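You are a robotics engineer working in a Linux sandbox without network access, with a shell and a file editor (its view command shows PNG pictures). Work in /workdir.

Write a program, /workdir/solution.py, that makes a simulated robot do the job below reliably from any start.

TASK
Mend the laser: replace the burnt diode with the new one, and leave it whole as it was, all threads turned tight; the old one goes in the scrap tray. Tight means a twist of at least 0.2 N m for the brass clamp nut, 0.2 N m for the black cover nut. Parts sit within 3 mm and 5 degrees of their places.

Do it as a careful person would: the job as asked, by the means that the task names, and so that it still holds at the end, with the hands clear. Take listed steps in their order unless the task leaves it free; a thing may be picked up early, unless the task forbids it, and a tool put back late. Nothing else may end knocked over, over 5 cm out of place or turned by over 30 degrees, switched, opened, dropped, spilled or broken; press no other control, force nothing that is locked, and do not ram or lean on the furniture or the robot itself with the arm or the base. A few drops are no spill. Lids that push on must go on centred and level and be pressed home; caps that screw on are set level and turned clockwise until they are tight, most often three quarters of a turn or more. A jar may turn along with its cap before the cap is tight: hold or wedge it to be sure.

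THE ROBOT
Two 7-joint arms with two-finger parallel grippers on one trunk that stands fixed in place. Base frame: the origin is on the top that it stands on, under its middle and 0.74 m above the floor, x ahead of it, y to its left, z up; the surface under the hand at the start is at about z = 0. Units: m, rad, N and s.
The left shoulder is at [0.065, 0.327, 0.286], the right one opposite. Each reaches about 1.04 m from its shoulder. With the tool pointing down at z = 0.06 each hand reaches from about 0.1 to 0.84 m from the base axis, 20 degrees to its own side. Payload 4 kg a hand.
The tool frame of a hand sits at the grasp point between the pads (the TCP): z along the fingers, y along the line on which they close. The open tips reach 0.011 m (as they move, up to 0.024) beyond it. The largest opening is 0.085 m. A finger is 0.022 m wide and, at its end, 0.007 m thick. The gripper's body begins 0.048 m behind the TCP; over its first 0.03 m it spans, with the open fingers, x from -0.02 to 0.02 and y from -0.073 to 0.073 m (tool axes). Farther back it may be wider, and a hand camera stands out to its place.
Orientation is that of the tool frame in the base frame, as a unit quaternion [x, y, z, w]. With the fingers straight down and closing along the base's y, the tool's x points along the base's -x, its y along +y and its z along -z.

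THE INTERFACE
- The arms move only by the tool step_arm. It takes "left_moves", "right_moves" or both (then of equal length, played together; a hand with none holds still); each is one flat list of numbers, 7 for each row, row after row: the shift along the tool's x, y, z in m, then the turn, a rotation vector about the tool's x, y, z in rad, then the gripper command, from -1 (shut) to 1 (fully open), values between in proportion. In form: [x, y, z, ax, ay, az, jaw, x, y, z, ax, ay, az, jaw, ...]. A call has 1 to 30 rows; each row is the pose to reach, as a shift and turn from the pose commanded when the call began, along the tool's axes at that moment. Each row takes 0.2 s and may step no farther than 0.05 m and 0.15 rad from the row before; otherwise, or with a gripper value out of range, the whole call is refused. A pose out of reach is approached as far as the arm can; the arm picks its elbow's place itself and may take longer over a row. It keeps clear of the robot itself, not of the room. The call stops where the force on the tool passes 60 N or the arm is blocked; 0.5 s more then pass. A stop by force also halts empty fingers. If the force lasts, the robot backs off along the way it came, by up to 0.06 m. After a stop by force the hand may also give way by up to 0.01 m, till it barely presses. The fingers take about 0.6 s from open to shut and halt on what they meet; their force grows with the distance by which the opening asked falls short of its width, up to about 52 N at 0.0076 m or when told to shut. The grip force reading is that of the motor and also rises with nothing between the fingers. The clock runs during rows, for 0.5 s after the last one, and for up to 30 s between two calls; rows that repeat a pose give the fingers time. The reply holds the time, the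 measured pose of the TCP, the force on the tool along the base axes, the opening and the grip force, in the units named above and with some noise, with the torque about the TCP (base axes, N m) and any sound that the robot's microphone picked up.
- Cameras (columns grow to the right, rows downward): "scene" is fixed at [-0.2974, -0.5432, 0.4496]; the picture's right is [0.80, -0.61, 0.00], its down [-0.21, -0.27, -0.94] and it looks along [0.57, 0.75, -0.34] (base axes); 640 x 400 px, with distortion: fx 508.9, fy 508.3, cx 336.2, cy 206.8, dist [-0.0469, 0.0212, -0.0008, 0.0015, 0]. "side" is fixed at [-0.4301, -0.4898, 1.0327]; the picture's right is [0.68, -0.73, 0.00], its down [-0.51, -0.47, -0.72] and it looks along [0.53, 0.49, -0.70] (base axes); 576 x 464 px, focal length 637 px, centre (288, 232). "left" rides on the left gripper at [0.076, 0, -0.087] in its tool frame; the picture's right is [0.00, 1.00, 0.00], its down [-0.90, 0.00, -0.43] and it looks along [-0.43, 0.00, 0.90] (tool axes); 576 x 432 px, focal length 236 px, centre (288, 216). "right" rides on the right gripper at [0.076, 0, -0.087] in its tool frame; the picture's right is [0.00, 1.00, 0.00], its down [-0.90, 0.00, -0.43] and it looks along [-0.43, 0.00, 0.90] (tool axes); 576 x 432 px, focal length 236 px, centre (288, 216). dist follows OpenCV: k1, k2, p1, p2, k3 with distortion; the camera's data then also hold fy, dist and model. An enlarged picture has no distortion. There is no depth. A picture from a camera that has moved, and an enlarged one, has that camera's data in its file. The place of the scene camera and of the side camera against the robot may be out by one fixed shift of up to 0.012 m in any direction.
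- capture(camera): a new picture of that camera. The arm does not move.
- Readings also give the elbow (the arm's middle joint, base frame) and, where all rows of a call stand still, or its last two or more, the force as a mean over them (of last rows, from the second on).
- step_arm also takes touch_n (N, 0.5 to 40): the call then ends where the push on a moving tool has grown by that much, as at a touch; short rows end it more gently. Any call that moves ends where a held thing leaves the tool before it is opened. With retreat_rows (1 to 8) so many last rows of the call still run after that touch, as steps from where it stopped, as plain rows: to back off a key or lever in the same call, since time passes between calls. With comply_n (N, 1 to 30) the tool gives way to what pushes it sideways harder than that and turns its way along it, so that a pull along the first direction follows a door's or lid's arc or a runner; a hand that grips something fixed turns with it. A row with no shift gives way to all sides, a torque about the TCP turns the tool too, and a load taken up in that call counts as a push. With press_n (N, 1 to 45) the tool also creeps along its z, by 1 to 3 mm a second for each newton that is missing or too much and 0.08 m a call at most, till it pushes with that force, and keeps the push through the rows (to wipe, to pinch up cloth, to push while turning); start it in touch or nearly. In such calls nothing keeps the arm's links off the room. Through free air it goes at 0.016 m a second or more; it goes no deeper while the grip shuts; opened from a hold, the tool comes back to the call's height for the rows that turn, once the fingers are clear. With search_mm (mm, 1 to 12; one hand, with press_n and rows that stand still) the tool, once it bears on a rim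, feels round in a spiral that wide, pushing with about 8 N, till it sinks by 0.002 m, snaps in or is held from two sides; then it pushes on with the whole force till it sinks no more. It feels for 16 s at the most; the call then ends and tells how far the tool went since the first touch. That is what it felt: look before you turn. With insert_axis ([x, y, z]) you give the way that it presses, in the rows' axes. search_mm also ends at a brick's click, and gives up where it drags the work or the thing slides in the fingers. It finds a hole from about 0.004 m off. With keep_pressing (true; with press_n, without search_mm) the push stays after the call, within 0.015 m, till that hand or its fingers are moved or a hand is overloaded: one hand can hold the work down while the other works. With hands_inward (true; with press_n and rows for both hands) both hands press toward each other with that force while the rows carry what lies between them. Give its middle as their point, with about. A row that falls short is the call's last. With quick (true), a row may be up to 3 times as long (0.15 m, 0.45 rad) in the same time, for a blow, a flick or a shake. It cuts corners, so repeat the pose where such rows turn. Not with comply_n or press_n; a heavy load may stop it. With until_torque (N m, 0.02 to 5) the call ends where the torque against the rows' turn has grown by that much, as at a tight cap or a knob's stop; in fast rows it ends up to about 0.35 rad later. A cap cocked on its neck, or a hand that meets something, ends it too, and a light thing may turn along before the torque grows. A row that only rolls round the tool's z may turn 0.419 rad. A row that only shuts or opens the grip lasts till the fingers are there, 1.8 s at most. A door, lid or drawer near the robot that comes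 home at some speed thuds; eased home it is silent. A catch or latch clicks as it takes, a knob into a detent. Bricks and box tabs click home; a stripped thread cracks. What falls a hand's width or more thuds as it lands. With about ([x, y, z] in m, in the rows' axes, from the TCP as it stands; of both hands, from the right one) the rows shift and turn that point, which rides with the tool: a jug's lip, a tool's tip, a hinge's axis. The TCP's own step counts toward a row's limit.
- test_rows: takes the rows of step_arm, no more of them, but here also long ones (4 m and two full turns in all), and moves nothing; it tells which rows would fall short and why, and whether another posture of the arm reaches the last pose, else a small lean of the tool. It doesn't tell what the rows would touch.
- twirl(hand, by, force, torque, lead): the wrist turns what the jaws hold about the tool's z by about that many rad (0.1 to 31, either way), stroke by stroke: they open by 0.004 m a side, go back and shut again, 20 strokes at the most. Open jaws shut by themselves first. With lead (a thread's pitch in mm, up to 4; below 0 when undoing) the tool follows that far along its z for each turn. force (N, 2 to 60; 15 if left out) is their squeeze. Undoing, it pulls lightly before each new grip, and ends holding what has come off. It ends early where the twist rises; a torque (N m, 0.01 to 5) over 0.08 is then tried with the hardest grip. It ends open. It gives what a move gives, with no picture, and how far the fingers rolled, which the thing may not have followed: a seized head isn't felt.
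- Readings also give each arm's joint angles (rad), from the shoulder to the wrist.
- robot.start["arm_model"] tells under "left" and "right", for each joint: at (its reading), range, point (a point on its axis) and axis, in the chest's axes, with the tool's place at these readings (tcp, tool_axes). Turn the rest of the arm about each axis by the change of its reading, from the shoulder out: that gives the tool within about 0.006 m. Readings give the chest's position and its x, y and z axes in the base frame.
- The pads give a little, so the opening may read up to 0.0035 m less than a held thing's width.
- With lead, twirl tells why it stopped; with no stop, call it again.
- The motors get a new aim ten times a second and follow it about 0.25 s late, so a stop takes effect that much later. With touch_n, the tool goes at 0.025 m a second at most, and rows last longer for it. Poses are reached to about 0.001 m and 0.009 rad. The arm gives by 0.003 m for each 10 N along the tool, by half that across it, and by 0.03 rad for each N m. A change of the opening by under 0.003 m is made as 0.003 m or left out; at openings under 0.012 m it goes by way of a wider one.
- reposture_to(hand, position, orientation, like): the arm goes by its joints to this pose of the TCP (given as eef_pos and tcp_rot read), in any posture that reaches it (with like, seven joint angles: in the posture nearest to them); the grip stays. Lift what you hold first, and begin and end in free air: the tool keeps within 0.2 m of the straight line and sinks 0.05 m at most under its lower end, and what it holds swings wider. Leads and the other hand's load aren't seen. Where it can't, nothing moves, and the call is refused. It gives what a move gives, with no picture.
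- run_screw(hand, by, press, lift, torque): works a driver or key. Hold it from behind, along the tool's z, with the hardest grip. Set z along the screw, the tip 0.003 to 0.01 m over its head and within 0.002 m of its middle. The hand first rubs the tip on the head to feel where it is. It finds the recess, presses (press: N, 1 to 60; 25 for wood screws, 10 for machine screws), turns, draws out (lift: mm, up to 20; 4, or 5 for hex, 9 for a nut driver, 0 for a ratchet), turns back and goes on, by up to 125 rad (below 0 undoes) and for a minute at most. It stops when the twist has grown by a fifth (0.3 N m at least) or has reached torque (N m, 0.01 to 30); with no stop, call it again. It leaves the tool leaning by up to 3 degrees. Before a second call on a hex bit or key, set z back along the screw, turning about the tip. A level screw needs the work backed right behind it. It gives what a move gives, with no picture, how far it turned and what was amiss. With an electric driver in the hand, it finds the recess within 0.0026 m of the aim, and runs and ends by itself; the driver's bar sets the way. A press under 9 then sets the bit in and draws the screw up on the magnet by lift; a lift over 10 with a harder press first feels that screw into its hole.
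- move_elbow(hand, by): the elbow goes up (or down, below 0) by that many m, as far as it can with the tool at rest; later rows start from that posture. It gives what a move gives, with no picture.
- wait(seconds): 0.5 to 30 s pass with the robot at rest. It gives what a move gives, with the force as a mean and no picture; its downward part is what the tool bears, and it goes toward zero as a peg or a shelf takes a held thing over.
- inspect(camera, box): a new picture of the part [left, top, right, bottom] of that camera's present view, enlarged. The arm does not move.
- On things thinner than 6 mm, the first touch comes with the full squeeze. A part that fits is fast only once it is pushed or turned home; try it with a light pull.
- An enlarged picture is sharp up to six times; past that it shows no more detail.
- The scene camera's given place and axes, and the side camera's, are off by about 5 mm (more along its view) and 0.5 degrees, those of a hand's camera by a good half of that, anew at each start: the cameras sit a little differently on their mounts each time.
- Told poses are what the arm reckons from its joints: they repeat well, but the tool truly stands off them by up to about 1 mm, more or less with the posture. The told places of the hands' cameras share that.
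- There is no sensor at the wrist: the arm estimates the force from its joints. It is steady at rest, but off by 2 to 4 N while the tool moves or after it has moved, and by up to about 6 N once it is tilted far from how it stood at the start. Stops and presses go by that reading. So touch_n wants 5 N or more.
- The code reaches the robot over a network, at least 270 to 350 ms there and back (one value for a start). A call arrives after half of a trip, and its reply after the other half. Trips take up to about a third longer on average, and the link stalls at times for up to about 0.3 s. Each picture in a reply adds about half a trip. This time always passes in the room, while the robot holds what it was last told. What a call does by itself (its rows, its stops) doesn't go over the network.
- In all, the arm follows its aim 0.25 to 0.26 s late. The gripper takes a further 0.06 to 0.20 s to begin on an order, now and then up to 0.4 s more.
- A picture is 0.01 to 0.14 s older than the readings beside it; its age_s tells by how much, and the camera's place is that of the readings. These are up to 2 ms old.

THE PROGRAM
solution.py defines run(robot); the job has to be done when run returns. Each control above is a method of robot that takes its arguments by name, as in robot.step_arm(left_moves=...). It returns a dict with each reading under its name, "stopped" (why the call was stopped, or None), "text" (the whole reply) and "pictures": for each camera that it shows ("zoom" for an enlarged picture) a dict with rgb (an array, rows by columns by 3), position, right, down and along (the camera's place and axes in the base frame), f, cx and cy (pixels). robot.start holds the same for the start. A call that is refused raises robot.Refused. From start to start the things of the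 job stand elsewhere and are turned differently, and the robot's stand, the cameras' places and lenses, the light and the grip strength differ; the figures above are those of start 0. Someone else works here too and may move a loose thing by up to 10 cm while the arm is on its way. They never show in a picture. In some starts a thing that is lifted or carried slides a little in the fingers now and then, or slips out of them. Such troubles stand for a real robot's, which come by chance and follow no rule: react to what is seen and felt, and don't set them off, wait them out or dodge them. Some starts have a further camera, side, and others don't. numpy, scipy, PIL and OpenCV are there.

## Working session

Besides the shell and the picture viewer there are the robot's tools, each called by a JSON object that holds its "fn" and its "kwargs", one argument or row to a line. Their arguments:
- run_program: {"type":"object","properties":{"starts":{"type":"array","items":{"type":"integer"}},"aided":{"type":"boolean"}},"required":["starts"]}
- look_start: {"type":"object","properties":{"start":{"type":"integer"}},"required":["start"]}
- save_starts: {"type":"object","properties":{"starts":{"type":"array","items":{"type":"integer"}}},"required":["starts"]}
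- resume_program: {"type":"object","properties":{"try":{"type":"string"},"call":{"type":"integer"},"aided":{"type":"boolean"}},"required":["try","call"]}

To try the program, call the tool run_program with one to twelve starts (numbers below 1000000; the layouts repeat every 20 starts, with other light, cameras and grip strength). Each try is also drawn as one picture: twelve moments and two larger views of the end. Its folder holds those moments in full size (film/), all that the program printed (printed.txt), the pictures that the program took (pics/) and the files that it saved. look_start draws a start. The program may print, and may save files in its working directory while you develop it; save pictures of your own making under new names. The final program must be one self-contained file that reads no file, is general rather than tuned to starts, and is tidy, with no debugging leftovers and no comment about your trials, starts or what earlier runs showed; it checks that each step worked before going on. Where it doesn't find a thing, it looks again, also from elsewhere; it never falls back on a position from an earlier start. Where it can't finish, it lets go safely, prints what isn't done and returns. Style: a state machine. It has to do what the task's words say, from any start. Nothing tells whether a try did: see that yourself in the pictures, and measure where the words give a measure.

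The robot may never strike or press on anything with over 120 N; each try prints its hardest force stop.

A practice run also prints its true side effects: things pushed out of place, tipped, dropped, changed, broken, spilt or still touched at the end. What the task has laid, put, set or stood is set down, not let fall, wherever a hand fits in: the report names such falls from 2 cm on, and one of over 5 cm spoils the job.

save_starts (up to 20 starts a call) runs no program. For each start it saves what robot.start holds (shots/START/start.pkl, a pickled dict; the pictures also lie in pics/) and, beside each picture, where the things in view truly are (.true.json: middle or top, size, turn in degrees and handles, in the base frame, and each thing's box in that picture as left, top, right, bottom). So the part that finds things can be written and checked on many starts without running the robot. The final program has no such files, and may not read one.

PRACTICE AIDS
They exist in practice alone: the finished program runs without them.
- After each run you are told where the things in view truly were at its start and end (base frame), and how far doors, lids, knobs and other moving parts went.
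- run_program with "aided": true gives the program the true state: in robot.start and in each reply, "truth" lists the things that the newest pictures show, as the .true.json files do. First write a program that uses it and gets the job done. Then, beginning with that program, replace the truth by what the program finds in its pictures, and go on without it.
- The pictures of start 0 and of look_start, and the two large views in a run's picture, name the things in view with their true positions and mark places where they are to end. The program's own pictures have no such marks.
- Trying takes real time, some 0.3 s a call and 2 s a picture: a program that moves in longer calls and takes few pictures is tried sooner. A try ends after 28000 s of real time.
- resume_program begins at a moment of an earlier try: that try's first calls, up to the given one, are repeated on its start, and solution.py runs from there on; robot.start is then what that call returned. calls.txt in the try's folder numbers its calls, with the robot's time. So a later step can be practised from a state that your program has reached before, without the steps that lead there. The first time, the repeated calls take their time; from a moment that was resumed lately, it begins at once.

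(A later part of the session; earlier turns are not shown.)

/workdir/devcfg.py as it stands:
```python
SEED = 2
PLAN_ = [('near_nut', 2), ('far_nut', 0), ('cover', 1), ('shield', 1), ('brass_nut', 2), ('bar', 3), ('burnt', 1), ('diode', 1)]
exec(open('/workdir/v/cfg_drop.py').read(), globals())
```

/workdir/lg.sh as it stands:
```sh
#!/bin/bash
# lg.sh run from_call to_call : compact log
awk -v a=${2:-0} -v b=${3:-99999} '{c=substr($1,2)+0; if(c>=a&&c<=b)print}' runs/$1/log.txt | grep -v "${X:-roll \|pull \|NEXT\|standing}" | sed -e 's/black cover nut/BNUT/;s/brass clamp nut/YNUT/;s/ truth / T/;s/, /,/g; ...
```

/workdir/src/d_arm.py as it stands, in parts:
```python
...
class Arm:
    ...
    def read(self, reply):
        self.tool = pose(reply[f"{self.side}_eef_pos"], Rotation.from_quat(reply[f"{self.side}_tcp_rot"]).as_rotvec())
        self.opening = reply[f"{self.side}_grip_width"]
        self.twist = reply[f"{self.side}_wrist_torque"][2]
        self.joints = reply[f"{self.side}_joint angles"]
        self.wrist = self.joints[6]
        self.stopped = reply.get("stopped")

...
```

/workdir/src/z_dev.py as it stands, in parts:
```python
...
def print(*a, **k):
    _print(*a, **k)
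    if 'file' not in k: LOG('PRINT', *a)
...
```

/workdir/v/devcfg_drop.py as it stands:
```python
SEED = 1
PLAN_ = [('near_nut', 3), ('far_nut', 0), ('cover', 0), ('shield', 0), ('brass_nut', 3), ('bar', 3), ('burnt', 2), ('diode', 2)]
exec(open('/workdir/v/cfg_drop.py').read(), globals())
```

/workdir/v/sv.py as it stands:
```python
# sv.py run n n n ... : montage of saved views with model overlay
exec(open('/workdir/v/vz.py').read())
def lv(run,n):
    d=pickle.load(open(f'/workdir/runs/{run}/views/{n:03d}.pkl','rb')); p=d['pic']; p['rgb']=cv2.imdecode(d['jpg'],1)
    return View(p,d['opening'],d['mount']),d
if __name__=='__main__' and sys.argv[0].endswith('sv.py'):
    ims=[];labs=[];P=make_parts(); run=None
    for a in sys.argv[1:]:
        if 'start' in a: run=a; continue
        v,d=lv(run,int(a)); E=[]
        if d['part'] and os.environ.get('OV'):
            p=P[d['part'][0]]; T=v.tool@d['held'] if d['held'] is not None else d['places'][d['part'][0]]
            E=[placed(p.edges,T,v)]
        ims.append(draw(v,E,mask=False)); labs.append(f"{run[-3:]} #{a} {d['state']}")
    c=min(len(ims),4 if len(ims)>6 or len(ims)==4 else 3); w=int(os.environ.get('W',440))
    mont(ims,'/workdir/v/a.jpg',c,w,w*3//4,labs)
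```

{"fn": "run_program", "kwargs": {
  "starts": [4,7,15,3,12,18],
  "aided": true
}}

```text
start 4: the program ran to its end; ended at 6647 s after 3099 calls; force stops 1, the hardest at 61 N; side effects: dl burnt was dropped, not set down; picture: runs/029_start4/film.png
truly, at the start (base frame, m): diode middle [0.264, 0.217, 0.008], turned 101.0 degrees; red laser cover middle [0.16, 0.17, 0.07], turned -90.0 degrees; black cover nut middle [0.16, 0.238, 0.11], turned -90.0 degrees; black cover nut middle [0.16, 0.102, 0.11], turned -90.0 degrees; scrap tray top [0.119, -0.073, 0.004], turned 97.0 degrees; laser leaflet middle [0.419, 0.09, 0.133], turned -91.0 degrees; diode keeper middle [0.25, -0.065, 0.01], turned -90.0 degrees; scrap tray middle [0.119, -0.073, 0.013], turned -83.0 degrees
truly, at the end (base frame, m): diode middle [0.24, -0.15, 0.008], turned 0.0 degrees; copper heat shield middle [0.145, 0.07, 0.071], turned -124.0 degrees; red laser cover middle [0.387, -0.344, 0.056], turned -90.0 degrees; brass clamp nut middle [0.218, 0.009, 0.008], turned -69.0 degrees; black cover nut middle [0.424, -0.216, 0.008], turned -43.0 degrees; black cover nut middle [0.332, -0.205, 0.008], turned -132.0 degrees; burnt diode middle [0.24, 0.015, 0.008], turned 123.0 degrees; scrap tray top [0.119, -0.073, 0.004], turned 97.0 degrees; diode keeper middle [0.268, -0.096, 0.01], turned -109.0 degrees; scrap tray middle [0.119, -0.073, 0.013], turned -83.0 degrees; laser leaflet middle [0.423, 0.09, 0.133], turned -90.0 degrees
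find: the heat shield is nowhere to be seen
find: the heat shield is nowhere to be seen
find: the heat shield is nowhere to be seen
find: the heat shield is nowhere to be seen
find: the heat shield is nowhere to be seen
GAVE UP heat shield
find: the brass clamp nut is nowhere to be seen
find: the brass clamp nut is nowhere to be seen
find: the brass clamp nut is nowhere to be seen
find: the brass clamp nut is nowhere to be seen
find: the brass clamp nut is nowhere to be seen
GAVE UP brass clamp nut
find: the burnt diode is nowhere to be seen
find: the burnt diode is nowhere to be seen
find: the burnt diode is nowhere to be seen
find: the burnt diode is nowhere to be seen
find: the burnt diode is nowhere to be seen
GAVE UP burnt diode
park: the new diode cannot be set down here
time 6646.4 calls 3099 pics 1527 cpu 2515

start 7: the program ran to its end; ended at 3715 s after 1818 calls; force stops 0; side effects: none; picture: runs/029_start7/film.png
truly, at the start (base frame, m): diode middle [0.339, 0.15, 0.008], turned 71.0 degrees; red laser cover middle [0.21, 0.22, 0.07], turned -90.0 degrees; black cover nut middle [0.21, 0.152, 0.11], turned -90.0 degrees; scrap tray top [0.162, -0.032, 0.004], turned 71.0 degrees; laser leaflet middle [0.49, 0.122, 0.133], turned -94.0 degrees; diode keeper middle [0.3, -0.015, 0.01], turned -90.0 degrees; scrap tray middle [0.162, -0.032, 0.013], turned -109.0 degrees
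truly, at the end (base frame, m): diode middle [0.228, 0.06, 0.008], turned -89.0 degrees; green clamp bar middle [0.326, -0.119, 0.005], turned -180.0 degrees; copper heat shield middle [0.476, -0.3, 0.042], turned -75.0 degrees; red laser cover middle [0.326, -0.282, 0.056], turned -90.0 degrees; black cover nut middle [0.369, -0.161, 0.013], turned -7.0 degrees; black cover nut middle [0.388, -0.149, 0.008], turned 74.0 degrees; burnt diode middle [0.299, 0.071, 0.008], turned -90.0 degrees; scrap tray top [0.157, -0.031, 0.004], turned 73.0 degrees; scrap tray middle [0.157, -0.031, 0.013], turned -107.0 degrees; diode keeper middle [0.316, -0.016, 0.01], turned -84.0 degrees; laser leaflet middle [0.49, 0.122, 0.133], turned -94.0 degrees
grasp: the black cover nut is no longer there
find: the brass clamp nut is nowhere to be seen
find: the brass clamp nut is nowhere to be seen
find: the brass clamp nut is nowhere to be seen
find: the brass clamp nut is nowhere to be seen
find: the brass clamp nut is nowhere to be seen
GAVE UP brass clamp nut
time 3715.3 calls 1818 pics 705 cpu 1286

start 15: the program ran to its end; ended at 13538 s after 6599 calls; force stops 0; side effects: dl knob1 on the floor; picture: runs/029_start15/film.png
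truly, at the start (base frame, m): diode middle [0.312, -0.171, 0.008], turned 138.0 degrees; red laser cover middle [0.26, 0.12, 0.07], turned -90.0 degrees; black cover nut middle [0.26, 0.188, 0.11], turned -90.0 degrees; black cover nut middle [0.26, 0.052, 0.11], turned -90.0 degrees; scrap tray top [0.18, -0.152, 0.004], turned 74.0 degrees; laser leaflet middle [0.475, 0.213, 0.133], turned -84.0 degrees; diode keeper middle [0.36, -0.124, 0.01], turned -118.0 degrees; scrap tray middle [0.18, -0.152, 0.013], turned -106.0 degrees
truly, at the end (base frame, m): diode middle [0.324, -0.164, 0.008], turned 137.0 degrees; copper heat shield middle [0.26, 0.121, 0.056], turned -90.0 degrees; red laser cover middle [0.252, -0.156, 0.054], turned 119.0 degrees; black cover nut middle [0.38, -0.241, 0.008], turned -45.0 degrees; black cover nut middle [-0.92, 0.806, -0.727], turned 155.0 degrees; scrap tray top [0.12, -0.165, 0.004], turned 93.0 degrees; laser leaflet middle [0.475, 0.213, 0.133], turned -84.0 degrees; diode keeper middle [0.361, -0.123, 0.01], turned -119.0 degrees
grasp: the black cover nut is no longer there
grasp: the black cover nut is not in the fingers
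find: the black cover nut is nowhere to be seen
grasp: the black cover nut is no longer there
grasp: the black cover nut is no longer there
find: the black cover nut is nowhere to be seen
find: the black cover nut is nowhere to be seen
find: the black cover nut is nowhere to be seen
GAVE UP black cover nut
find: the red cover is nowhere to be seen
find: the red cover is nowhere to be seen
find: the red cover is nowhere to be seen
find: the red cover is nowhere to be seen
find: the red cover is nowhere to be seen
GAVE UP red cover
grasp: the heat shield has moved
find: the heat shield is nowhere to be seen
find: the heat shield is nowhere to be seen
find: the heat shield is nowhere to be seen
find: the heat shield is nowhere to be seen
find: the heat shield is nowhere to be seen
GAVE UP heat shield
find: the brass clamp nut is nowhere to be seen
find: the brass clamp nut is nowhere to be seen
find: the brass clamp nut is nowhere to be seen
find: the brass clamp nut is nowhere to be seen
find: the brass clamp nut is nowhere to be seen
find: the brass clamp nut is nowhere to be seen
GAVE UP brass clamp nut
find: the clamp bar is nowhere to be seen
find: the clamp bar is nowhere to be seen
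find: the clamp bar is nowhere to be seen
find: the clamp bar is nowhere to be seen
find: the clamp bar is nowhere to be seen
find: the clamp bar is nowhere to be seen
GAVE UP clamp bar
find: the burnt diode is nowhere to be seen
find: the burnt diode is nowhere to be seen
find: the burnt diode is nowhere to be seen
find: the burnt diode is nowhere to be seen
find: the burnt diode is nowhere to be seen
find: the burnt diode is nowhere to be seen
GAVE UP burnt diode
find: the new diode is nowhere to be seen
find: the new diode is nowhere to be seen
find: the new diode is nowhere to be seen
find: the new diode is nowhere to be seen
find: the new diode is nowhere to be seen
find: the new diode is nowhere to be seen
GAVE UP new diode
time 13537.4 calls 6599 pics 3762 cpu 5972

start 3: the program ran to its end; ended at 7895 s after 3554 calls; force stops 0; side effects: none; picture: runs/029_start3/film.png
truly, at the start (base frame, m): diode middle [0.147, -0.071, 0.008], turned 54.0 degrees; red laser cover middle [0.16, 0.17, 0.07], turned -90.0 degrees; black cover nut middle [0.16, 0.238, 0.11], turned -90.0 degrees; black cover nut middle [0.16, 0.102, 0.11], turned -90.0 degrees; scrap tray top [0.035, -0.196, 0.004], turned 121.0 degrees; laser leaflet middle [0.367, 0.288, 0.133], turned -90.0 degrees; diode keeper middle [0.25, -0.065, 0.01], turned -90.0 degrees
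truly, at the end (base frame, m): diode middle [0.355, -0.092, 0.008], turned 90.0 degrees; copper heat shield middle [0.311, 0.232, 0.042], turned -10.0 degrees; red laser cover middle [0.455, -0.23, 0.056], turned -180.0 degrees; brass clamp nut middle [0.275, -0.152, 0.008], turned -61.0 degrees; black cover nut middle [0.425, -0.12, 0.008], turned -50.0 degrees; black cover nut middle [0.397, -0.239, 0.008], turned -122.0 degrees; scrap tray top [0.035, -0.196, 0.004], turned 121.0 degrees; diode keeper middle [0.261, -0.067, 0.01], turned -90.0 degrees; scrap tray middle [0.035, -0.196, 0.013], turned -59.0 degrees
park: the red cover cannot be set down here
park: the red cover cannot be set down here
park: the way is not free
find: the heat shield is nowhere to be seen
find: the heat shield is nowhere to be seen
grasp: the heat shield is not in the fingers
find: the heat shield is nowhere to be seen
find: the heat shield is nowhere to be seen
find: the heat shield is nowhere to be seen
GAVE UP heat shield
find: the clamp bar is nowhere to be seen
find: the clamp bar is nowhere to be seen
grasp: the clamp bar is not in the fingers
find: the clamp bar is nowhere to be seen
find: the clamp bar is nowhere to be seen
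find: the clamp bar is nowhere to be seen
GAVE UP clamp bar
find: the burnt diode is nowhere to be seen
find: the burnt diode is nowhere to be seen
find: the burnt diode is nowhere to be seen
find: the burnt diode is nowhere to be seen
find: the burnt diode is nowhere to be seen
find: the burnt diode is nowhere to be seen
GAVE UP burnt diode
time 7895.0 calls 3554 pics 1764 cpu 3473

start 12: the program ran to its end; ended at 6199 s after 3162 calls; force stops 0; side effects: dl shield is still touched; dl burnt was dropped, not set down; picture: runs/029_start12/film.png
truly, at the start (base frame, m): diode middle [0.23, 0.03, 0.008], turned 50.0 degrees; red laser cover middle [0.31, 0.17, 0.07], turned -90.0 degrees; black cover nut middle [0.31, 0.238, 0.11], turned -90.0 degrees; black cover nut middle [0.31, 0.102, 0.11], turned -90.0 degrees; scrap tray top [0.254, -0.212, 0.004], turned 87.0 degrees; laser leaflet middle [0.558, 0.275, 0.133], turned -87.0 degrees; diode keeper middle [0.4, -0.065, 0.01], turned -90.0 degrees
truly, at the end (base frame, m): diode middle [0.173, 0.06, 0.008], turned -90.0 degrees; green clamp bar middle [0.555, -0.15, 0.005], turned 0.0 degrees; copper heat shield middle [0.101, -0.023, 0.042], turned -105.0 degrees; red laser cover middle [0.434, -0.329, 0.056], turned -90.0 degrees; brass clamp nut middle [0.52, -0.075, 0.008], turned 179.0 degrees; black cover nut middle [0.222, -0.119, 0.008], turned -60.0 degrees; black cover nut middle [0.361, -0.15, 0.008], turned -155.0 degrees; burnt diode middle [0.338, -0.095, 0.008], turned -98.0 degrees; scrap tray top [0.173, -0.204, 0.004], turned 95.0 degrees; scrap tray middle [0.173, -0.204, 0.013], turned -85.0 degrees; diode keeper middle [0.426, -0.06, 0.01],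 turned -91.0 degrees
grasp: the black cover nut has moved
lift: the red cover is not in the fingers
grasp: the red cover has moved
grasp: the red cover has moved
grasp: the red cover has moved
grasp: the red cover has moved
grasp: the red cover has moved
grasp: the red cover has moved
grasp: the red cover has moved
grasp: the red cover has moved
grasp: the red cover has moved
find: the heat shield is nowhere to be seen
find: the heat shield is nowhere to be seen
find: the heat shield is nowhere to be seen
find: the heat shield is nowhere to be seen
find: the heat shield is nowhere to be seen
GAVE UP heat shield
lift: the brass clamp nut is not in the fingers
park: stopped in row 4 (right hand): the held thing left the tool; the comma
grasp: the fingers met something beside the brass clamp nut
park: the brass clamp nut cannot be set down here
park: the way is not free
find: the burnt diode is nowhere to be seen
find: the burnt diode is nowhere to be seen
find: the burnt diode is nowhere to be seen
find: the burnt diode is nowhere to be seen
find: the burnt diode is nowhere to be seen
GAVE UP burnt diode
grasp: a pose was out of reach
grasp: the fingers met something beside the new diode
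grasp: the fingers met something beside the new diode
grasp: the fingers met something beside the new diode
grasp: the fingers met something beside the new diode
time 6198.9 calls 3162 pics 1407 cpu 2158

start 18: the program ran to its end; ended at 7776 s after 3636 calls; force stops 0; side effects: none; picture: runs/029_start18/film.png
truly, at the start (base frame, m): diode middle [0.455, 0.026, 0.008], turned 136.0 degrees; red laser cover middle [0.31, 0.17, 0.07], turned -90.0 degrees; black cover nut middle [0.31, 0.238, 0.11], turned -90.0 degrees; black cover nut middle [0.31, 0.102, 0.11], turned -90.0 degrees; scrap tray top [0.189, -0.13, 0.004], turned 106.0 degrees; laser leaflet middle [0.619, 0.17, 0.133], turned -90.0 degrees; diode keeper middle [0.4, -0.065, 0.01], turned -90.0 degrees; scrap tray middle [0.189, -0.13, 0.013], turned -74.0 degrees
truly, at the end (base frame, m): diode middle [0.3, -0.046, 0.008], turned -22.0 degrees; green clamp bar middle [0.501, -0.25, 0.008], turned 90.0 degrees; copper heat shield middle [0.194, -0.141, 0.042], turned -63.0 degrees; red laser cover middle [0.523, -0.157, 0.056], turned 167.0 degrees; brass clamp nut middle [0.313, -0.174, 0.008], turned -40.0 degrees; black cover nut middle [0.376, -0.2, 0.008], turned -46.0 degrees; black cover nut middle [0.285, -0.062, 0.008], turned -7.0 degrees; scrap tray top [0.076, -0.088, 0.004], turned 100.0 degrees; diode keeper middle [0.394, -0.1, 0.01], turned -85.0 degrees
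grasp: the black cover nut is no longer there
find: the red cover is nowhere to be seen
find: the red cover is nowhere to be seen
find: the red cover is nowhere to be seen
find: the red cover is nowhere to be seen
find: the red cover is nowhere to be seen
GAVE UP red cover
find: the heat shield is nowhere to be seen
find: the heat shield is nowhere to be seen
find: the heat shield is nowhere to be seen
find: the heat shield is nowhere to be seen
find: the heat shield is nowhere to be seen
GAVE UP heat shield
find: the brass clamp nut is nowhere to be seen
find: the brass clamp nut is nowhere to be seen
find: the brass clamp nut is nowhere to be seen
find: the brass clamp nut is nowhere to be seen
find: the brass clamp nut is nowhere to be seen
GAVE UP brass clamp nut
park: the clamp bar cannot be set down here
park: the way is not free
grasp: the fingers met something beside the clamp bar
grasp: stopped in row 4 (right hand): the force on the tool changed by as muc
grasp: stopped in row 4 (right hand): the force on the tool changed by as muc
grasp: the fingers met something beside the clamp bar
grasp: stopped in row 4 (right hand): the force on the tool changed by as muc
grasp: stopped in row 4 (right hand): the force on the tool changed by as muc
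grasp: stopped in row 5 (right hand): the force on the tool changed by as muc
grasp: stopped in row 4 (right hand): the force on the tool changed by as muc
grasp: stopped in row 5 (right hand): the force on the tool changed by as muc
grasp: stopped in row 4 (right hand): the force on the tool changed by as muc
GAVE UP clamp bar
find: the new diode is nowhere to be seen
find: the new diode is nowhere to be seen
find: the new diode is nowhere to be seen
find: the new diode is nowhere to be seen
find: the new diode is nowhere to be seen
GAVE UP new diode
time 7776.0 calls 3636 pics 1822 cpu 2926
```

```bash
cd /workdir; ls runs | tail -8; for s in 4 7 15 3 12 18; do echo == $s; grep "DROP\|GAVE" runs/029_start$s/log.txt | cut -c1-120; done
```

```text
028_start4
028_start7
029_start12
029_start15
029_start18
029_start3
029_start4
029_start7
== 4
[94 197] DROP black cover nut (271.7,-131.4,135.1|y-70.3 t0.2) laser [ 0.1116 -0.3023]
[195 395] DROP black cover nut (325.1,-304.1,105.9|y-90.2 t0.1) laser [ 0.165  -0.4746]
[388 718] DROP red cover (230.7,-13.7,135.0|y-0.2 t0.3) laser [ 0.0706 -0.1837]
[443 799] DROP heat shield (220.0,13.3,135.2|y6.6 t0.3) laser [ 0.0599 -0.1577]
[1146 1829] PRINT GAVE UP heat shield
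[1214 1983] DROP brass clamp nut (225.0,-6.7,135.2|y-15.2 t0.2) laser [ 0.0652 -0.1773]
[2108 4089] PRINT GAVE UP brass clamp nut
[2122 4114] DROP clamp bar (298.4,79.6,135.2|y-26.0 t0.6) laser [ 0.1296 -0.087 ]
[2179 4212] DROP clamp bar (421.7,-303.6,135.5|y-89.5 t0.1) laser [ 0.2615 -0.464 ]
[2240 4331] DROP clamp bar (280.8,-122.3,134.3|y150.7 t0.5) laser [ 0.1295 -0.298 ]
[2298 4431] DROP burnt diode (220.3,48.2,152.3|y-0.1 t9.7) laser [ 0.0604 -0.1236]
[2986 6422] PRINT GAVE UP burnt diode
[3006 6469] DROP new diode (286.5,-132.5,152.8|y-17.3 t22.1) laser [ 0.1275 -0.2997]
== 7
[96 199] DROP black cover nut (244.3,13.2,135.3|y-10.9 t0.4) laser [ 0.0351 -0.2065]
[170 327] DROP black cover nut (293.2,-131.0,111.6|y-90.0 t0.2) laser [ 0.084  -0.3505]
[347 627] DROP red cover (290.9,-171.1,136.3|y0.3 t0.3) laser [ 0.0816 -0.3899]
[403 703] DROP heat shield (272.9,-87.0,135.4|y11.6 t0.2) laser [ 0.0638 -0.3069]
[520 920] DROP brass clamp nut (213.8,167.8,135.0|y46.4 t0.3) laser [ 0.0048 -0.0519]
[1486 3102] PRINT GAVE UP brass clamp nut
[1500 3125] DROP clamp bar (283.4,-150.7,135.2|y-83.5 t0.3) laser [ 0.0732 -0.3605]
[1601 3314] DROP clamp bar (178.6,233.0,138.9|y90.1 t34.6) laser [-0.0201  0.0165]
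[1661 3433] DROP clamp bar (230.3,-105.7,135.6|y-0.7 t0.4) laser [ 0.0112 -0.3252]
[1717 3525] DROP burnt diode (319.3,-175.5,153.2|y0.2 t25.1) laser [ 0.1102 -0.3901]
[1773 3627] DROP new diode (274.3,196.5,142.7|y73.4 t0.3) laser [ 0.0704 -0.0245]
== 15
[95 209] DROP black cover nut (285.1,-137.8,135.0|y-70.3 t0.2) laser [ 0.0252 -0.2577]
[214 407] DROP black cover nut (271.0,-34.9,135.3|y-96.2 t0.1) laser [ 0.0111 -0.1549]
[1239 2731] PRINT GAVE UP black cover nut
[1334 2914] DROP red cover (268.7,32.6,136.0|y0.2 t0.2) laser [ 0.0086 -0.0874]
[1741 3536] PRINT GAVE UP red cover
[2528 4650] PRINT GAVE UP heat shield
[3789 7179] PRINT GAVE UP brass clamp nut
[4603 9060] PRINT GAVE UP clamp bar
[5717 11525] PRINT GAVE UP burnt diode
[6598 13536] PRINT GAVE UP new diode
== 3
[94 206] DROP black cover nut (289.9,-170.3,134.6|y-90.0 t0.4) laser [ 0.1308 -0.3413]
[150 290] DROP black cover nut (315.7,-194.8,135.2|y-90.0 t0.2) laser [ 0.1565 -0.3657]
[370 631] DROP red cover (290.6,-169.2,135.8|y0.1 t0.2) laser [ 0.1314 -0.3405]
[453 756] DROP heat shield (180.2,117.8,135.6|y2.1 t0.3) laser [ 0.0208 -0.0533]
[1197 1872] PRINT GAVE UP heat shield
[1272 2044] DROP brass clamp nut (232.0,-22.5,135.0|y-43.3 t0.3) laser [ 0.0726 -0.1934]
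[1330 2140] DROP brass clamp nut (172.5,75.8,135.3|y-96.9 t0.5) laser [ 0.0131 -0.0949]
[1974 3801] DROP clamp bar (174.5,185.4,138.1|y-0.5 t7.9) laser [0.0031 0.0174]
[2523 5255] PRINT GAVE UP clamp bar
[3478 7742] PRINT GAVE UP burnt diode
[3495 7781] DROP new diode (172.9,151.6,142.0|y20.3 t0.3) laser [ 0.0151 -0.0237]
== 12
[97 204] DROP black cover nut (317.1,54.8,134.9|y3.4 t0.3) laser [ 0.0069 -0.1161]
[192 379] DROP black cover nut (309.8,21.6,134.5|y-96.9 t0.2) laser [-0.0002 -0.1491]
[935 1674] DROP red cover (350.4,-172.5,151.9|y-173.4 t11.4) laser [ 0.0385 -0.3289]
[997 1764] DROP heat shield (343.8,-113.2,135.6|y12.4 t0.4) laser [ 0.0333 -0.284 ]
[1595 2591] PRINT GAVE UP heat shield
[1695 2786] DROP brass clamp nut (324.1,-170.4,135.3|y-90.0 t0.2) laser [ 0.014  -0.3412]
[1989 3398] DROP brass clamp nut (298.3,-181.8,133.9|y-90.6 t0.2) laser [-0.0118 -0.353 ]
[2056 3509] DROP clamp bar (295.3,-25.2,135.5|y-51.3 t0.1) laser [-0.0211 -0.1881]
[2113 3614] DROP clamp bar (284.4,-101.8,134.9|y123.6 t0.2) laser [-0.02   -0.2809]
[2210 3801] DROP clamp bar (435.7,-153.1,135.1|y-89.8 t0.7) laser [ 0.1254 -0.3143]
[2265 3896] DROP burnt diode (342.0,-53.6,153.4|y0.2 t16.6) laser [ 0.032  -0.2234]
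[2981 5859] PRINT GAVE UP burnt diode
[3022 5938] DROP new diode (230.8,61.6,151.2|y147.5 t5.2) laser [-0.08   -0.1106]
== 18
[92 196] DROP black cover nut (347.1,-154.2,135.4|y-83.4 t0.1) laser [ 0.0373 -0.3236]
[167 319] DROP black cover nut (309.6,101.7,134.6|y-100.0 t0.4) laser [ 0.0001 -0.0678]
[307 598] DROP red cover (325.9,27.3,135.8|y0.1 t0.4) laser [ 0.0167 -0.1411]
[784 1374] PRINT GAVE UP red cover
[801 1409] DROP heat shield (349.8,-170.2,135.8|y14.9 t0.2) laser [ 0.0402 -0.3397]
[1350 2235] PRINT GAVE UP heat shield
[1420 2392] DROP brass clamp nut (348.8,-170.5,135.3|y-90.0 t0.3) laser [ 0.039  -0.3399]
[2451 4733] PRINT GAVE UP brass clamp nut
[2466 4758] DROP clamp bar (298.7,158.8,135.6|y-6.8 t0.4) laser [-0.0209 -0.0096]
[2874 5732] PRINT GAVE UP clamp bar
[2889 5757] DROP burnt diode (330.9,124.8,152.7|y-0.2 t4.1) laser [ 0.0213 -0.0478]
[2985 5919] DROP new diode (326.1,30.4,147.0|y-160.4 t0.2) laser [ 0.0177 -0.1431]
[3635 7775] PRINT GAVE UP new diode
```

```bash
cd /workdir; mv devcfg.py v/devcfg_drop.py; X="roll \|pull \|NEXT\|standing\|LIFT\|GRASP\|held#\|sink\|PARK\|test row" C=165 ./lg.sh 029_start4 1214 1330 | grep -v "None \[.*max 0.[0-5]" | head -30; echo;  X="roll \|pull \|NEXT\|standing\|LIFT\|GRASP\|held#\|sink\|PARK\|test row" C=165 ./lg.sh 029_start4 2298 2400 | grep -v "None \[.*max 0.[0-5]" | head -14; echo;  X="roll \|pull \|NEXT\|standing\|LIFT\|GRASP\|held#\|sink\|PARK\|test row" C=165 ./lg.sh 029_start7 520 620 | grep -v "None \[.*max 0.[0-5]" | head -14
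```

```text
[1214 1983] DROP YNUT (225.0,-6.7,135.2|y-15.2 t0.2) laser [ 0.0652 -0.1773]
[1215 1985] park: dropped on purpose
[1217 1987] FIND YNUT (224.9,-6.2,164.9|y-15.1 t179.8) w 0.0
[1233 2010]   locate#[483] YNUT None [ 324.1416 -195.3205   21.5   ] max 0.72 1.9s 
[1250 2051]   locate#[495] YNUT (81.0,-41.9,9.8|y-170.8 t62.5) up [-0.89 -0.02  0.46] mid [ 74.4 -43.   13.2] max 0.57 1.1s 
[1265 2081]   locate#[506] YNUT (199.9,0.4,209.6|y96.4 t94.8) up [-1.   -0.   -0.08] mid [199.    7.8 209. ] max 0.57 1.7s 
[1289 2136]   locate#[517] YNUT None [ 331.1142 -198.8596   21.5   ] max 0.97 1.6s T[0.218,0.009,0.008] -68.0 0
[1289 2136]   locate#[518] YNUT None [ 422.6142 -210.8596   21.5   ] max 0.92 1.6s T[0.218,0.009,0.008] -68.0 0
[1289 2136]   locate#[519] YNUT None [ 329.6142 -201.8596    7.5   ] max 0.97 1.6s T[0.218,0.009,0.008] -68.0 0
[1289 2136]   locate#[520] YNUT None [ 425.6142 -215.3596    7.5   ] max 0.91 1.7s T[0.218,0.009,0.008] -68.0 0
[1298 2161]   locate#[523] YNUT None [ 426.2231 -216.8864    7.5   ] max 0.79 1.9s T[0.218,0.009,0.008] -68.0 0
[1298 2161]   locate#[524] YNUT None [ 417.2231 -206.3864   21.5   ] max 0.87 1.8s T[0.218,0.009,0.008] -68.0 0
[1298 2161]   locate#[525] YNUT None [ 331.7231 -203.3864    7.5   ] max 0.77 1.5s T[0.218,0.009,0.008] -68.0 0
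[1298 2161]   locate#[526] YNUT None [ 325.7231 -192.8864   21.5   ] max 0.92 1.3s T[0.218,0.009,0.008] -68.0 0
[1298 2161]   locate#[527] YNUT (265.6,38.4,207.4|y-179.7 t113.5) up [-0.92  0.   -0.4 ] mid [258.7  38.4 204.4] max 0.74 1.2s T[0.218,0.009,0.008] -68.0 0
[1314 2201]   locate#[533] YNUT (93.9,-67.9,37.4|y-172.7 t69.1) up [-0.93 -0.01  0.36] mid [ 87.  -68.8  40.1] max 0.67 1.6s T[0.218,0.009,0.008] -68.0 0
[1321 2227]   locate#[535] YNUT (50.1,-44.7,6.0|y-179.4 t69.8) up [-0.94  0.05  0.35] mid [ 43.1 -44.7   8.6] max 0.62 1.7s T[0.218,0.009,0.008] -68.0 0

[2298 4431] DROP burnt diode (220.3,48.2,152.3|y-0.1 t9.7) laser [ 0.0604 -0.1236]
[2299 4432] park: dropped on purpose
[2301 4435] FIND burnt diode (220.2,47.2,174.1|y-90.2 t164.8) w 0.0
[2309 4437]   locate#[1043] burnt diode None [ 84.8709 -26.6953  37.9444] max 0.61 3.2s 
[2317 4461]   locate#[1047] burnt diode (264.6,218.2,6.8|y-168.8 t0.5) up [ 0.   -0.01  1.  ] mid [264.6 218.2   6.8] max 0.88 2.5s 
[2317 4461]   locate#[1048] burnt diode (264.5,218.0,7.3|y-169.0 t0.3) up [ 0. -0.  1.] mid [264.5 218.    7.3] max 0.88 2.7s 
[2317 4461]   locate#[1049] burnt diode (267.3,201.5,7.2|y160.5 t47.8) up [0.   0.74 0.67] mid [267.3 201.5   7.2] max 0.64 2.0s 
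[2326 4487]   locate#[1053] burnt diode (263.7,219.0,5.5|y-168.8 t1.0) up [ 0.   -0.02  1.  ] mid [263.7 219.    5.5] max 1.0 2.1s 
[2326 4487]   locate#[1054] burnt diode (263.8,218.6,6.1|y-168.8 t0.7) up [ 0.   -0.01  1.  ] mid [263.8 218.6   6.1] max 1.0 2.3s 
[2326 4487]   locate#[1055] burnt diode (266.4,205.1,0.8|y-168.2 t48.4) up [0.03 0.75 0.66] mid [266.4 205.1   0.8] max 0.68 2.0s 
[2326 4487]   locate#[1056] burnt diode None [274.4543 187.8881  21.9444] max 0.64 2.2s 
[2342 4528]   locate#[1065] burnt diode (263.6,218.3,6.3|y-168.8 t1.1) up [ 0.   -0.02  1.  ] mid [263.6 218.3   6.3] max 0.98 1.7s 
[2342 4528]   locate#[1066] burnt diode (263.6,218.6,5.8|y-168.8 t1.3) up [ 0.   -0.02  1.  ] mid [263.6 218.6   5.8] max 0.98 1.6s 
[2342 4528]   locate#[1067] burnt diode None [270.1554 195.3023   7.9444] max 0.69 2.0s 

[520 920] DROP YNUT (213.8,167.8,135.0|y46.4 t0.3) laser [ 0.0048 -0.0519]
[521 922] park: dropped on purpose
[523 924] FIND YNUT (213.3,168.0,164.3|y46.5 t180.0) w 0.0
[539 947]   locate#[85] YNUT (145.9,26.2,34.0|y72.9 t114.2) up [-0.91 -0.   -0.41] mid [147.9  32.7  31. ] max 0.67 1.8s 
[545 964]   locate#[86] YNUT (145.4,9.1,0.1|y72.7 t114.5) up [-0.91 -0.01 -0.41] mid [147.4  15.6  -3. ] max 0.65 0.9s 
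[560 992]   locate#[94] YNUT (212.1,234.5,66.6|y89.2 t72.1) up [-0.95  0.01  0.31] mid [212.2 241.6  68.9] max 0.55 1.7s 
[566 1008]   locate#[98,99] YNUT None [212.2106 241.6401  68.9076] max 0.6 4.3s 
[566 1008]   locate#[96] YNUT (197.8,19.2,9.0|y-107.2 t61.7) up [-0.88  0.01  0.47] mid [195.9  12.9  12.6] max 0.68 1.0s 
[580 1032]   locate#[104] YNUT (238.3,222.4,30.4|y-165.3 t62.0) up [-0.88 -0.01  0.47] mid [231.9 220.7  33.9] max 0.64 1.6s 
[587 1054]   locate#[106] YNUT (156.5,120.3,10.0|y-89.9 t92.0) up [-1.   -0.   -0.03] mid [156.5 112.8   9.7] max 0.63 1.8s 
```

```bash
cd /workdir; grep -n "locate#\[47[0-9]\|locate#\[48[0-2]" runs/029_start4/log.txt | cut -c1-110 | head -12; python3 - <<'EOF'
import sys
sys.argv=['x']
exec(open('/workdir/v/sv.py').read())
ims=[];labs=[]
for s in (4,7,15,3,12,18):
    im=cv2.imread(f'/workdir/runs/029_start{s}/film.png'); print(im.shape)
print(sorted(os.listdir('/workdir/runs/029_start4/film')))
EOF
```

```text
498:[1138 1811]   locate#[470] heat shield None [307.9181 -89.1645  41.5   ] max 0.4 0.2s truth [0.148, 0.069,
499:[1138 1811]   locate#[471] heat shield None [193.9181  33.8355  41.5   ] max 0.19 0.2s truth [0.148, 0.069
531:[1225 1991]   locate#[477] brass clamp nut None [ 151.6416 -124.8205    7.5   ] max 0.39 1.8s 
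532:[1225 1991]   locate#[478] brass clamp nut None [ 159.1416 -106.8205   37.5   ] max 0.55 1.8s 
533:[1225 1991]   locate#[479] brass clamp nut None [ 84.1416 -31.8205  37.5   ] max 0.47 1.7s 
534:[1225 1991]   locate#[480] brass clamp nut None [168.1416 -84.3205  37.5   ] max 0.3 1.6s 
535:[1225 1991]   locate#[481] brass clamp nut None [ 162.1416 -100.8205    7.5   ] max 0.38 1.8s 
(1000, 1280, 3)
(1000, 1280, 3)
(1000, 1280, 3)
(1000, 1280, 3)
(1000, 1280, 3)
(1000, 1280, 3)
['00_0s.png', '01_114s.png', '02_300s.png', '03_718s.png', '04_1098s.png', '05_1673s.png', '06_2291s.png', '07_2979s.png', '08_3671s.png', '09_4524s.png', '10_5571s.png', '11_6647s.png']
```

```bash
cd /workdir; W=420 python3 v/sv.py 029_start4 476 482 488 494 500 505 510 516
```

```text
(no output)
```

View /workdir/v/a.jpg

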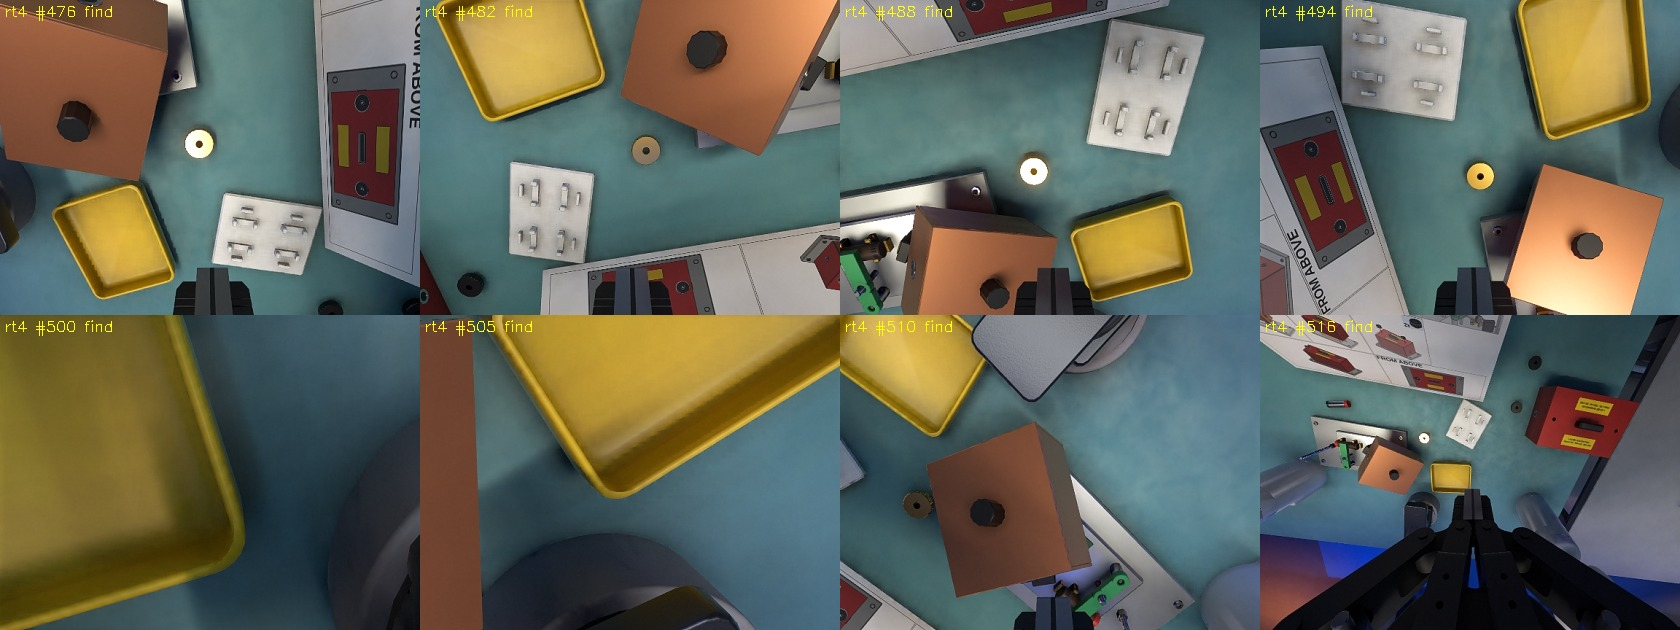

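```bash
cd /workdir; f(){ X="roll \|pull \|NEXT\|standing\|LIFT\|GRASP\|held#\|sink\|PARK\|test row" C=150 ./lg.sh 029_start$1 $2 $3; }; for a in "4 443 470" "3 453 480" "12 997 1025" "18 307 335" "15 1334 1360"; do echo "== $a"; f $a | grep -v "on purpose\|FIND" | head -7; done
```

```text
== 4 443 470
[443 799] DROP heat shield (220.0,13.3,135.2|y6.6 t0.3) laser [ 0.0599 -0.1577]
[454 804]   locate#[62] heat shield (144.0,66.8,6.0|y69.0 t6.2) up [0.1  0.04 0.99] mid [144.1  62.3  47.3] max 0.59 0.2s T[0.148,0.069,0.071] -120.0 
[460 816]   locate#[67,68] heat shield None [144.1434  62.315   47.2837] max 0.36 0.5s T[0.148,0.069,0.071] -120.0 30
[460 816]   locate#[63] heat shield (146.4,69.5,12.2|y68.6 t8.5) up [0.13 0.06 0.99] mid [146.9  63.4  53.3] max 0.62 0.2s T[0.148,0.069,0.071] -120.0
[466 824]   locate#[69,70] heat shield None [146.857   63.4159  53.2505] max 0.46 0.5s T[0.148,0.069,0.071] -120.0 30
[466 824]   locate#[64] heat shield None [135.9257 -49.9314  41.5   ] max 0.5 0.2s T[0.148,0.069,0.071] -120.0 30
[466 824]   locate#[65] heat shield None [153.9257  85.0686  55.5   ] max 0.44 0.2s T[0.148,0.069,0.071] -120.0 30
== 3 453 480
[453 756] DROP heat shield (180.2,117.8,135.6|y2.1 t0.3) laser [ 0.0208 -0.0533]
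[460 762]   locate#[55] heat shield None [164.8411 126.7428  55.5   ] max 0.71 0.1s 
[466 768]   locate#[57] heat shield None [149.8411 117.7428  55.5   ] max 0.72 0.2s T[0.311,0.232,0.042] -10.0 177
[466 768]   locate#[58] heat shield None [149.8411 213.7428  55.5   ] max 0.69 0.2s T[0.311,0.232,0.042] -10.0 177
[466 768]   locate#[59] heat shield (282.9,235.6,9.0|y-9.1 t4.2) up [-0.04  0.06  1.  ] mid [283.9 232.8  50.4] max 0.63 0.2s T[0.311,0.232,0.042] -10
[472 779]   locate#[60,61] heat shield None [283.9252 232.7673  50.3729] max 0.75 0.7s T[0.311,0.232,0.042] -10.0 177
[479 790]   locate#[63] heat shield (179.0,112.9,19.2|y-89.6 t3.6) up [0.01 0.06 1.  ] mid [176.4 113.4  60.6] max 0.71 0.2s 
== 12 997 1025
[997 1764] DROP heat shield (343.8,-113.2,135.6|y12.4 t0.4) laser [ 0.0333 -0.284 ]
[1007 1769]   locate#[350] heat shield None [ 196.5646 -185.0756   41.5   ] max 0.37 0.2s 
[1007 1769]   locate#[351] heat shield None [ 199.5646 -164.0756   41.5   ] max 0.36 0.2s 
[1007 1769]   locate#[352] heat shield None [ 178.5646 -173.0756   41.5   ] max 0.18 0.1s 
[1007 1769]   locate#[353] heat shield None [ 217.5646 -176.0756   41.5   ] max 0.28 0.1s 
[1012 1777]   locate#[355] heat shield None [397.5646 -86.0756  41.5   ] max 0.34 0.3s 
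[1012 1777]   locate#[356] heat shield None [400.5646 -44.0756  41.5   ] max 0.35 0.3s 
== 18 307 335
[307 598] DROP red cover (325.9,27.3,135.8|y0.1 t0.4) laser [ 0.0167 -0.1411]
[321 618]   locate#[54] red cover None [326.0077 120.2924  69.5   ] max 0.48 0.1s T[0.485,-0.121,0.054] -162.0 157
[325 625]   locate#[56] red cover None [314.0077 114.2924  69.5   ] max 0.17 0.2s T[0.485,-0.121,0.054] -162.0 157
[329 630]   locate#[58] red cover None [347.7232 136.4387  69.5   ] max 0.5 0.2s T[0.485,-0.121,0.054] -162.0 157
[334 643]   locate#[60] red cover (292.6,129.7,15.2|y-0.1 t1.4) up [ 0.   -0.02  1.  ] mid [292.4 131.1  70.7] max 0.56 0.2s T[0.485,-0.121,0.054] -16
== 15 1334 1360
[1334 2914] DROP red cover (268.7,32.6,136.0|y0.2 t0.2) laser [ 0.0086 -0.0874]
[1345 2924]   locate#[644] red cover None [ 256.5008 -126.309    55.5   ] max 0.28 0.2s T[0.252,-0.156,0.054] 119.0 157
[1345 2924]   locate#[645] red cover None [ 217.5008 -111.309    55.5   ] max 0.14 0.2s T[0.252,-0.156,0.054] 119.0 157
[1353 2940]   locate#[648] red cover None [259.5008  71.691   69.5   ] max 0.33 0.2s T[0.252,-0.156,0.054] 119.0 157
[1357 2945]   locate#[650] red cover None [297.8999  86.8928  69.5   ] max 0.44 0.2s T[0.252,-0.156,0.054] 119.0 157
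```

```bash
cd /workdir; f(){ X="roll \|pull \|NEXT\|LIFT\|GRASP\|sink\|PARK\|test row\|on purpose\|None \[.*max" C=${4:-165} ./lg.sh 029_start$1 $2 $3; }; f 15 214 420 | head -40
```

```text
[214 407] DROP BNUT (271.0,-34.9,135.3|y-96.2 t0.1) laser [ 0.0111 -0.1549]
[217 410] FIND BNUT (271.0,-35.2,165.5|y-96.2 t179.8) w 0.0
[225 412]   locate#[46] BNUT (312.4,17.5,21.1|y90.0 t91.6) up [-1.   -0.   -0.03] mid [312.4  25.   20.9] max 0.55 1.6s T[0.26,0.188,0.11] -90.0 0
[231 428]   locate#[49] BNUT (310.1,-155.3,13.7|y-130.2 t63.1) up [-0.89  0.03  0.45] mid [ 305.7 -160.3   17.1] max 0.8 1.6s T[0.26,0.188,0.11] -90.0 0
[238 452]   locate#[50] BNUT (310.5,-158.9,7.4|y-130.0 t65.0) up [-0.91  0.03  0.42] mid [ 306.1 -164.    10.6] max 0.81 1.5s T[0.26,0.188,0.11] -90.0 0
[244 463]   locate#[55,56] BNUT (324.0,-164.1,12.0|y-131.4 t78.7) up [-0.98  0.03  0.2 ] mid [ 319.1 -169.6   13.5] max 0.8 4.3s T[0.26,0.188,0.11] -90.0 0
[244 463]   standing (324.0,-164.1,12.0|y-131.4 t78.7) moved [-0.0037 -0.0079 -0.0079] [0.61,0.62]
[245 463]   grip (324.6,-174.5,37.2|y-41.8 t144.0) lean 36 w 0.015 o 0.0240 mountable False put 2.50 1.7s
[249 480]   see#57 BNUT None guess (324.0,-164.1,12.0|y-131.4 t78.7)  [0.47,0.52,0.46,0.47] T[0.26,0.188,0.11] -90.0 0
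[250 480]   standing (324.0,-164.1,12.0|y-131.4 t78.7) moved [ 0.003   0.0067 -0.0067] [0.63,0.61]
[255 488] PRINT grasp: the BNUT is not in the fingers
[257 491]     stop row 3 the held thing left the tool; the commanded pose is no [0.325,-0.1753,0.0623] w 0.0 [-0.1,-1.6,-1.5] [0.4,-0.54,-0.03]
[257 491] FIND BNUT (325.0,-175.3,62.3|y-41.9 t144.0) w 0.0
[290 552]   locate#[82] BNUT (218.7,-204.6,3.4|y161.0 t69.6) up [-0.94 -0.01  0.35] mid [ 212.  -202.3    6. ] max 0.6 1.5s T[0.26,0.188,0.11] -90.0 0
[298 568]   locate#[86] BNUT (301.2,-165.5,12.2|y46.8 t115.2) up [-0.9   0.   -0.43] mid [ 305.9 -160.5    9. ] max 0.6 1.6s T[0.26,0.188,0.11] -90.0 0
[313 601]   locate#[94] BNUT (396.2,56.2,39.9|y-78.4 t93.2) up [-1.    0.   -0.06] mid [397.7  48.9  39.4] max 0.58 1.7s T[0.26,0.188,0.11] -90.0 0
[328 635]   locate#[100] BNUT (259.9,186.3,102.5|t1.5) up [ 0.   -0.03  1.  ] mid [259.9 186.5 110. ] max 0.87 1.7s T[0.26,0.188,0.11] -90.0 0
[328 635]   locate#[101] BNUT (260.0,186.1,102.7|t1.5) up [ 0.   -0.03  1.  ] mid [259.9 186.3 110.2] max 0.86 1.6s T[0.26,0.188,0.11] -90.0 0
[344 674]   locate#[112] BNUT (692.8,-142.9,5.6|y-179.7 t123.4) up [-0.84  0.   -0.55] mid [ 686.5 -142.9    1.5] max 0.61 1.7s T[0.26,0.188,0.11] -90.0 0
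[344 674]   locate#[113] BNUT (671.5,-39.8,1.1|y0.3 t55.4) up [-0.82 -0.    0.57] mid [677.7 -39.8   5.3] max 0.6 1.8s T[0.26,0.188,0.11] -90.0 0
[347 689]   locate#[114] BNUT (674.2,-222.9,-2.8|t54.3) up [-0.81 -0.    0.58] mid [ 680.3 -222.9    1.5] max 0.71 1.8s T[0.26,0.188,0.11] -90.0 0
[347 689]   locate#[115] BNUT (674.2,-128.3,-2.9|t54.4) up [-0.81 -0.    0.58] mid [ 680.2 -128.2    1.4] max 0.7 1.6s T[0.26,0.188,0.11] -90.0 0
[356 707]   locate#[119] BNUT (260.1,188.0,104.2|t0.9) up [0.01 0.01 1.  ] mid [260.  187.9 111.7] max 1.0 1.8s T[0.26,0.188,0.11] -90.0 0
[356 707]   locate#[120] BNUT (260.0,188.0,104.1|t0.9) up [0.01 0.01 1.  ] mid [259.9 187.9 111.6] max 1.0 1.8s T[0.26,0.188,0.11] -90.0 0
[356 707]   locate#[121] BNUT (330.2,21.9,18.0|y168.8 t89.9) up [-1.   -0.01  0.  ] mid [322.9  23.4  18. ] max 0.6 1.8s T[0.26,0.188,0.11] -90.0 0
[371 740]   locate#[127] BNUT (259.6,187.7,104.0|t1.1) up [-0.02  0.01  1.  ] mid [259.7 187.7 111.5] max 1.0 1.9s T[0.26,0.188,0.11] -90.0 0
[371 740]   locate#[128] BNUT (259.6,187.7,104.0|t1.1) up [-0.02  0.01  1.  ] mid [259.7 187.6 111.5] max 1.0 1.8s T[0.26,0.188,0.11] -90.0 0
[371 740]   locate#[130] BNUT (373.1,127.9,20.4|y6.4 t58.6) up [-0.85  0.    0.52] mid [379.5 128.6  24.3] max 0.67 1.3s T[0.26,0.188,0.11] -90.0 0
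[377 759]   locate#[131] BNUT (385.2,131.3,-1.4|y6.6 t58.5) up [-0.85  0.    0.52] mid [391.5 132.1   2.6] max 0.63 1.8s T[0.26,0.188,0.11] -90.0 0
[391 782]   locate#[141] BNUT (229.2,-210.9,26.2|y163.7 t61.2) up [-0.88 -0.03  0.48] mid [ 222.8 -209.2   29.8] max 0.63 1.9s T[0.26,0.188,0.11] -90.0 0
[407 828]   locate#[145] BNUT (260.7,186.9,104.0|t1.0) up [ 0.02 -0.01  1.  ] mid [260.5 187.  111.5] max 0.93 1.7s T[0.26,0.188,0.11] -90.0 0
[407 828]   locate#[146] BNUT (260.6,186.9,103.9|t1.0) up [ 0.01 -0.01  1.  ] mid [260.5 187.  111.4] max 0.95 1.7s T[0.26,0.188,0.11] -90.0 0
```

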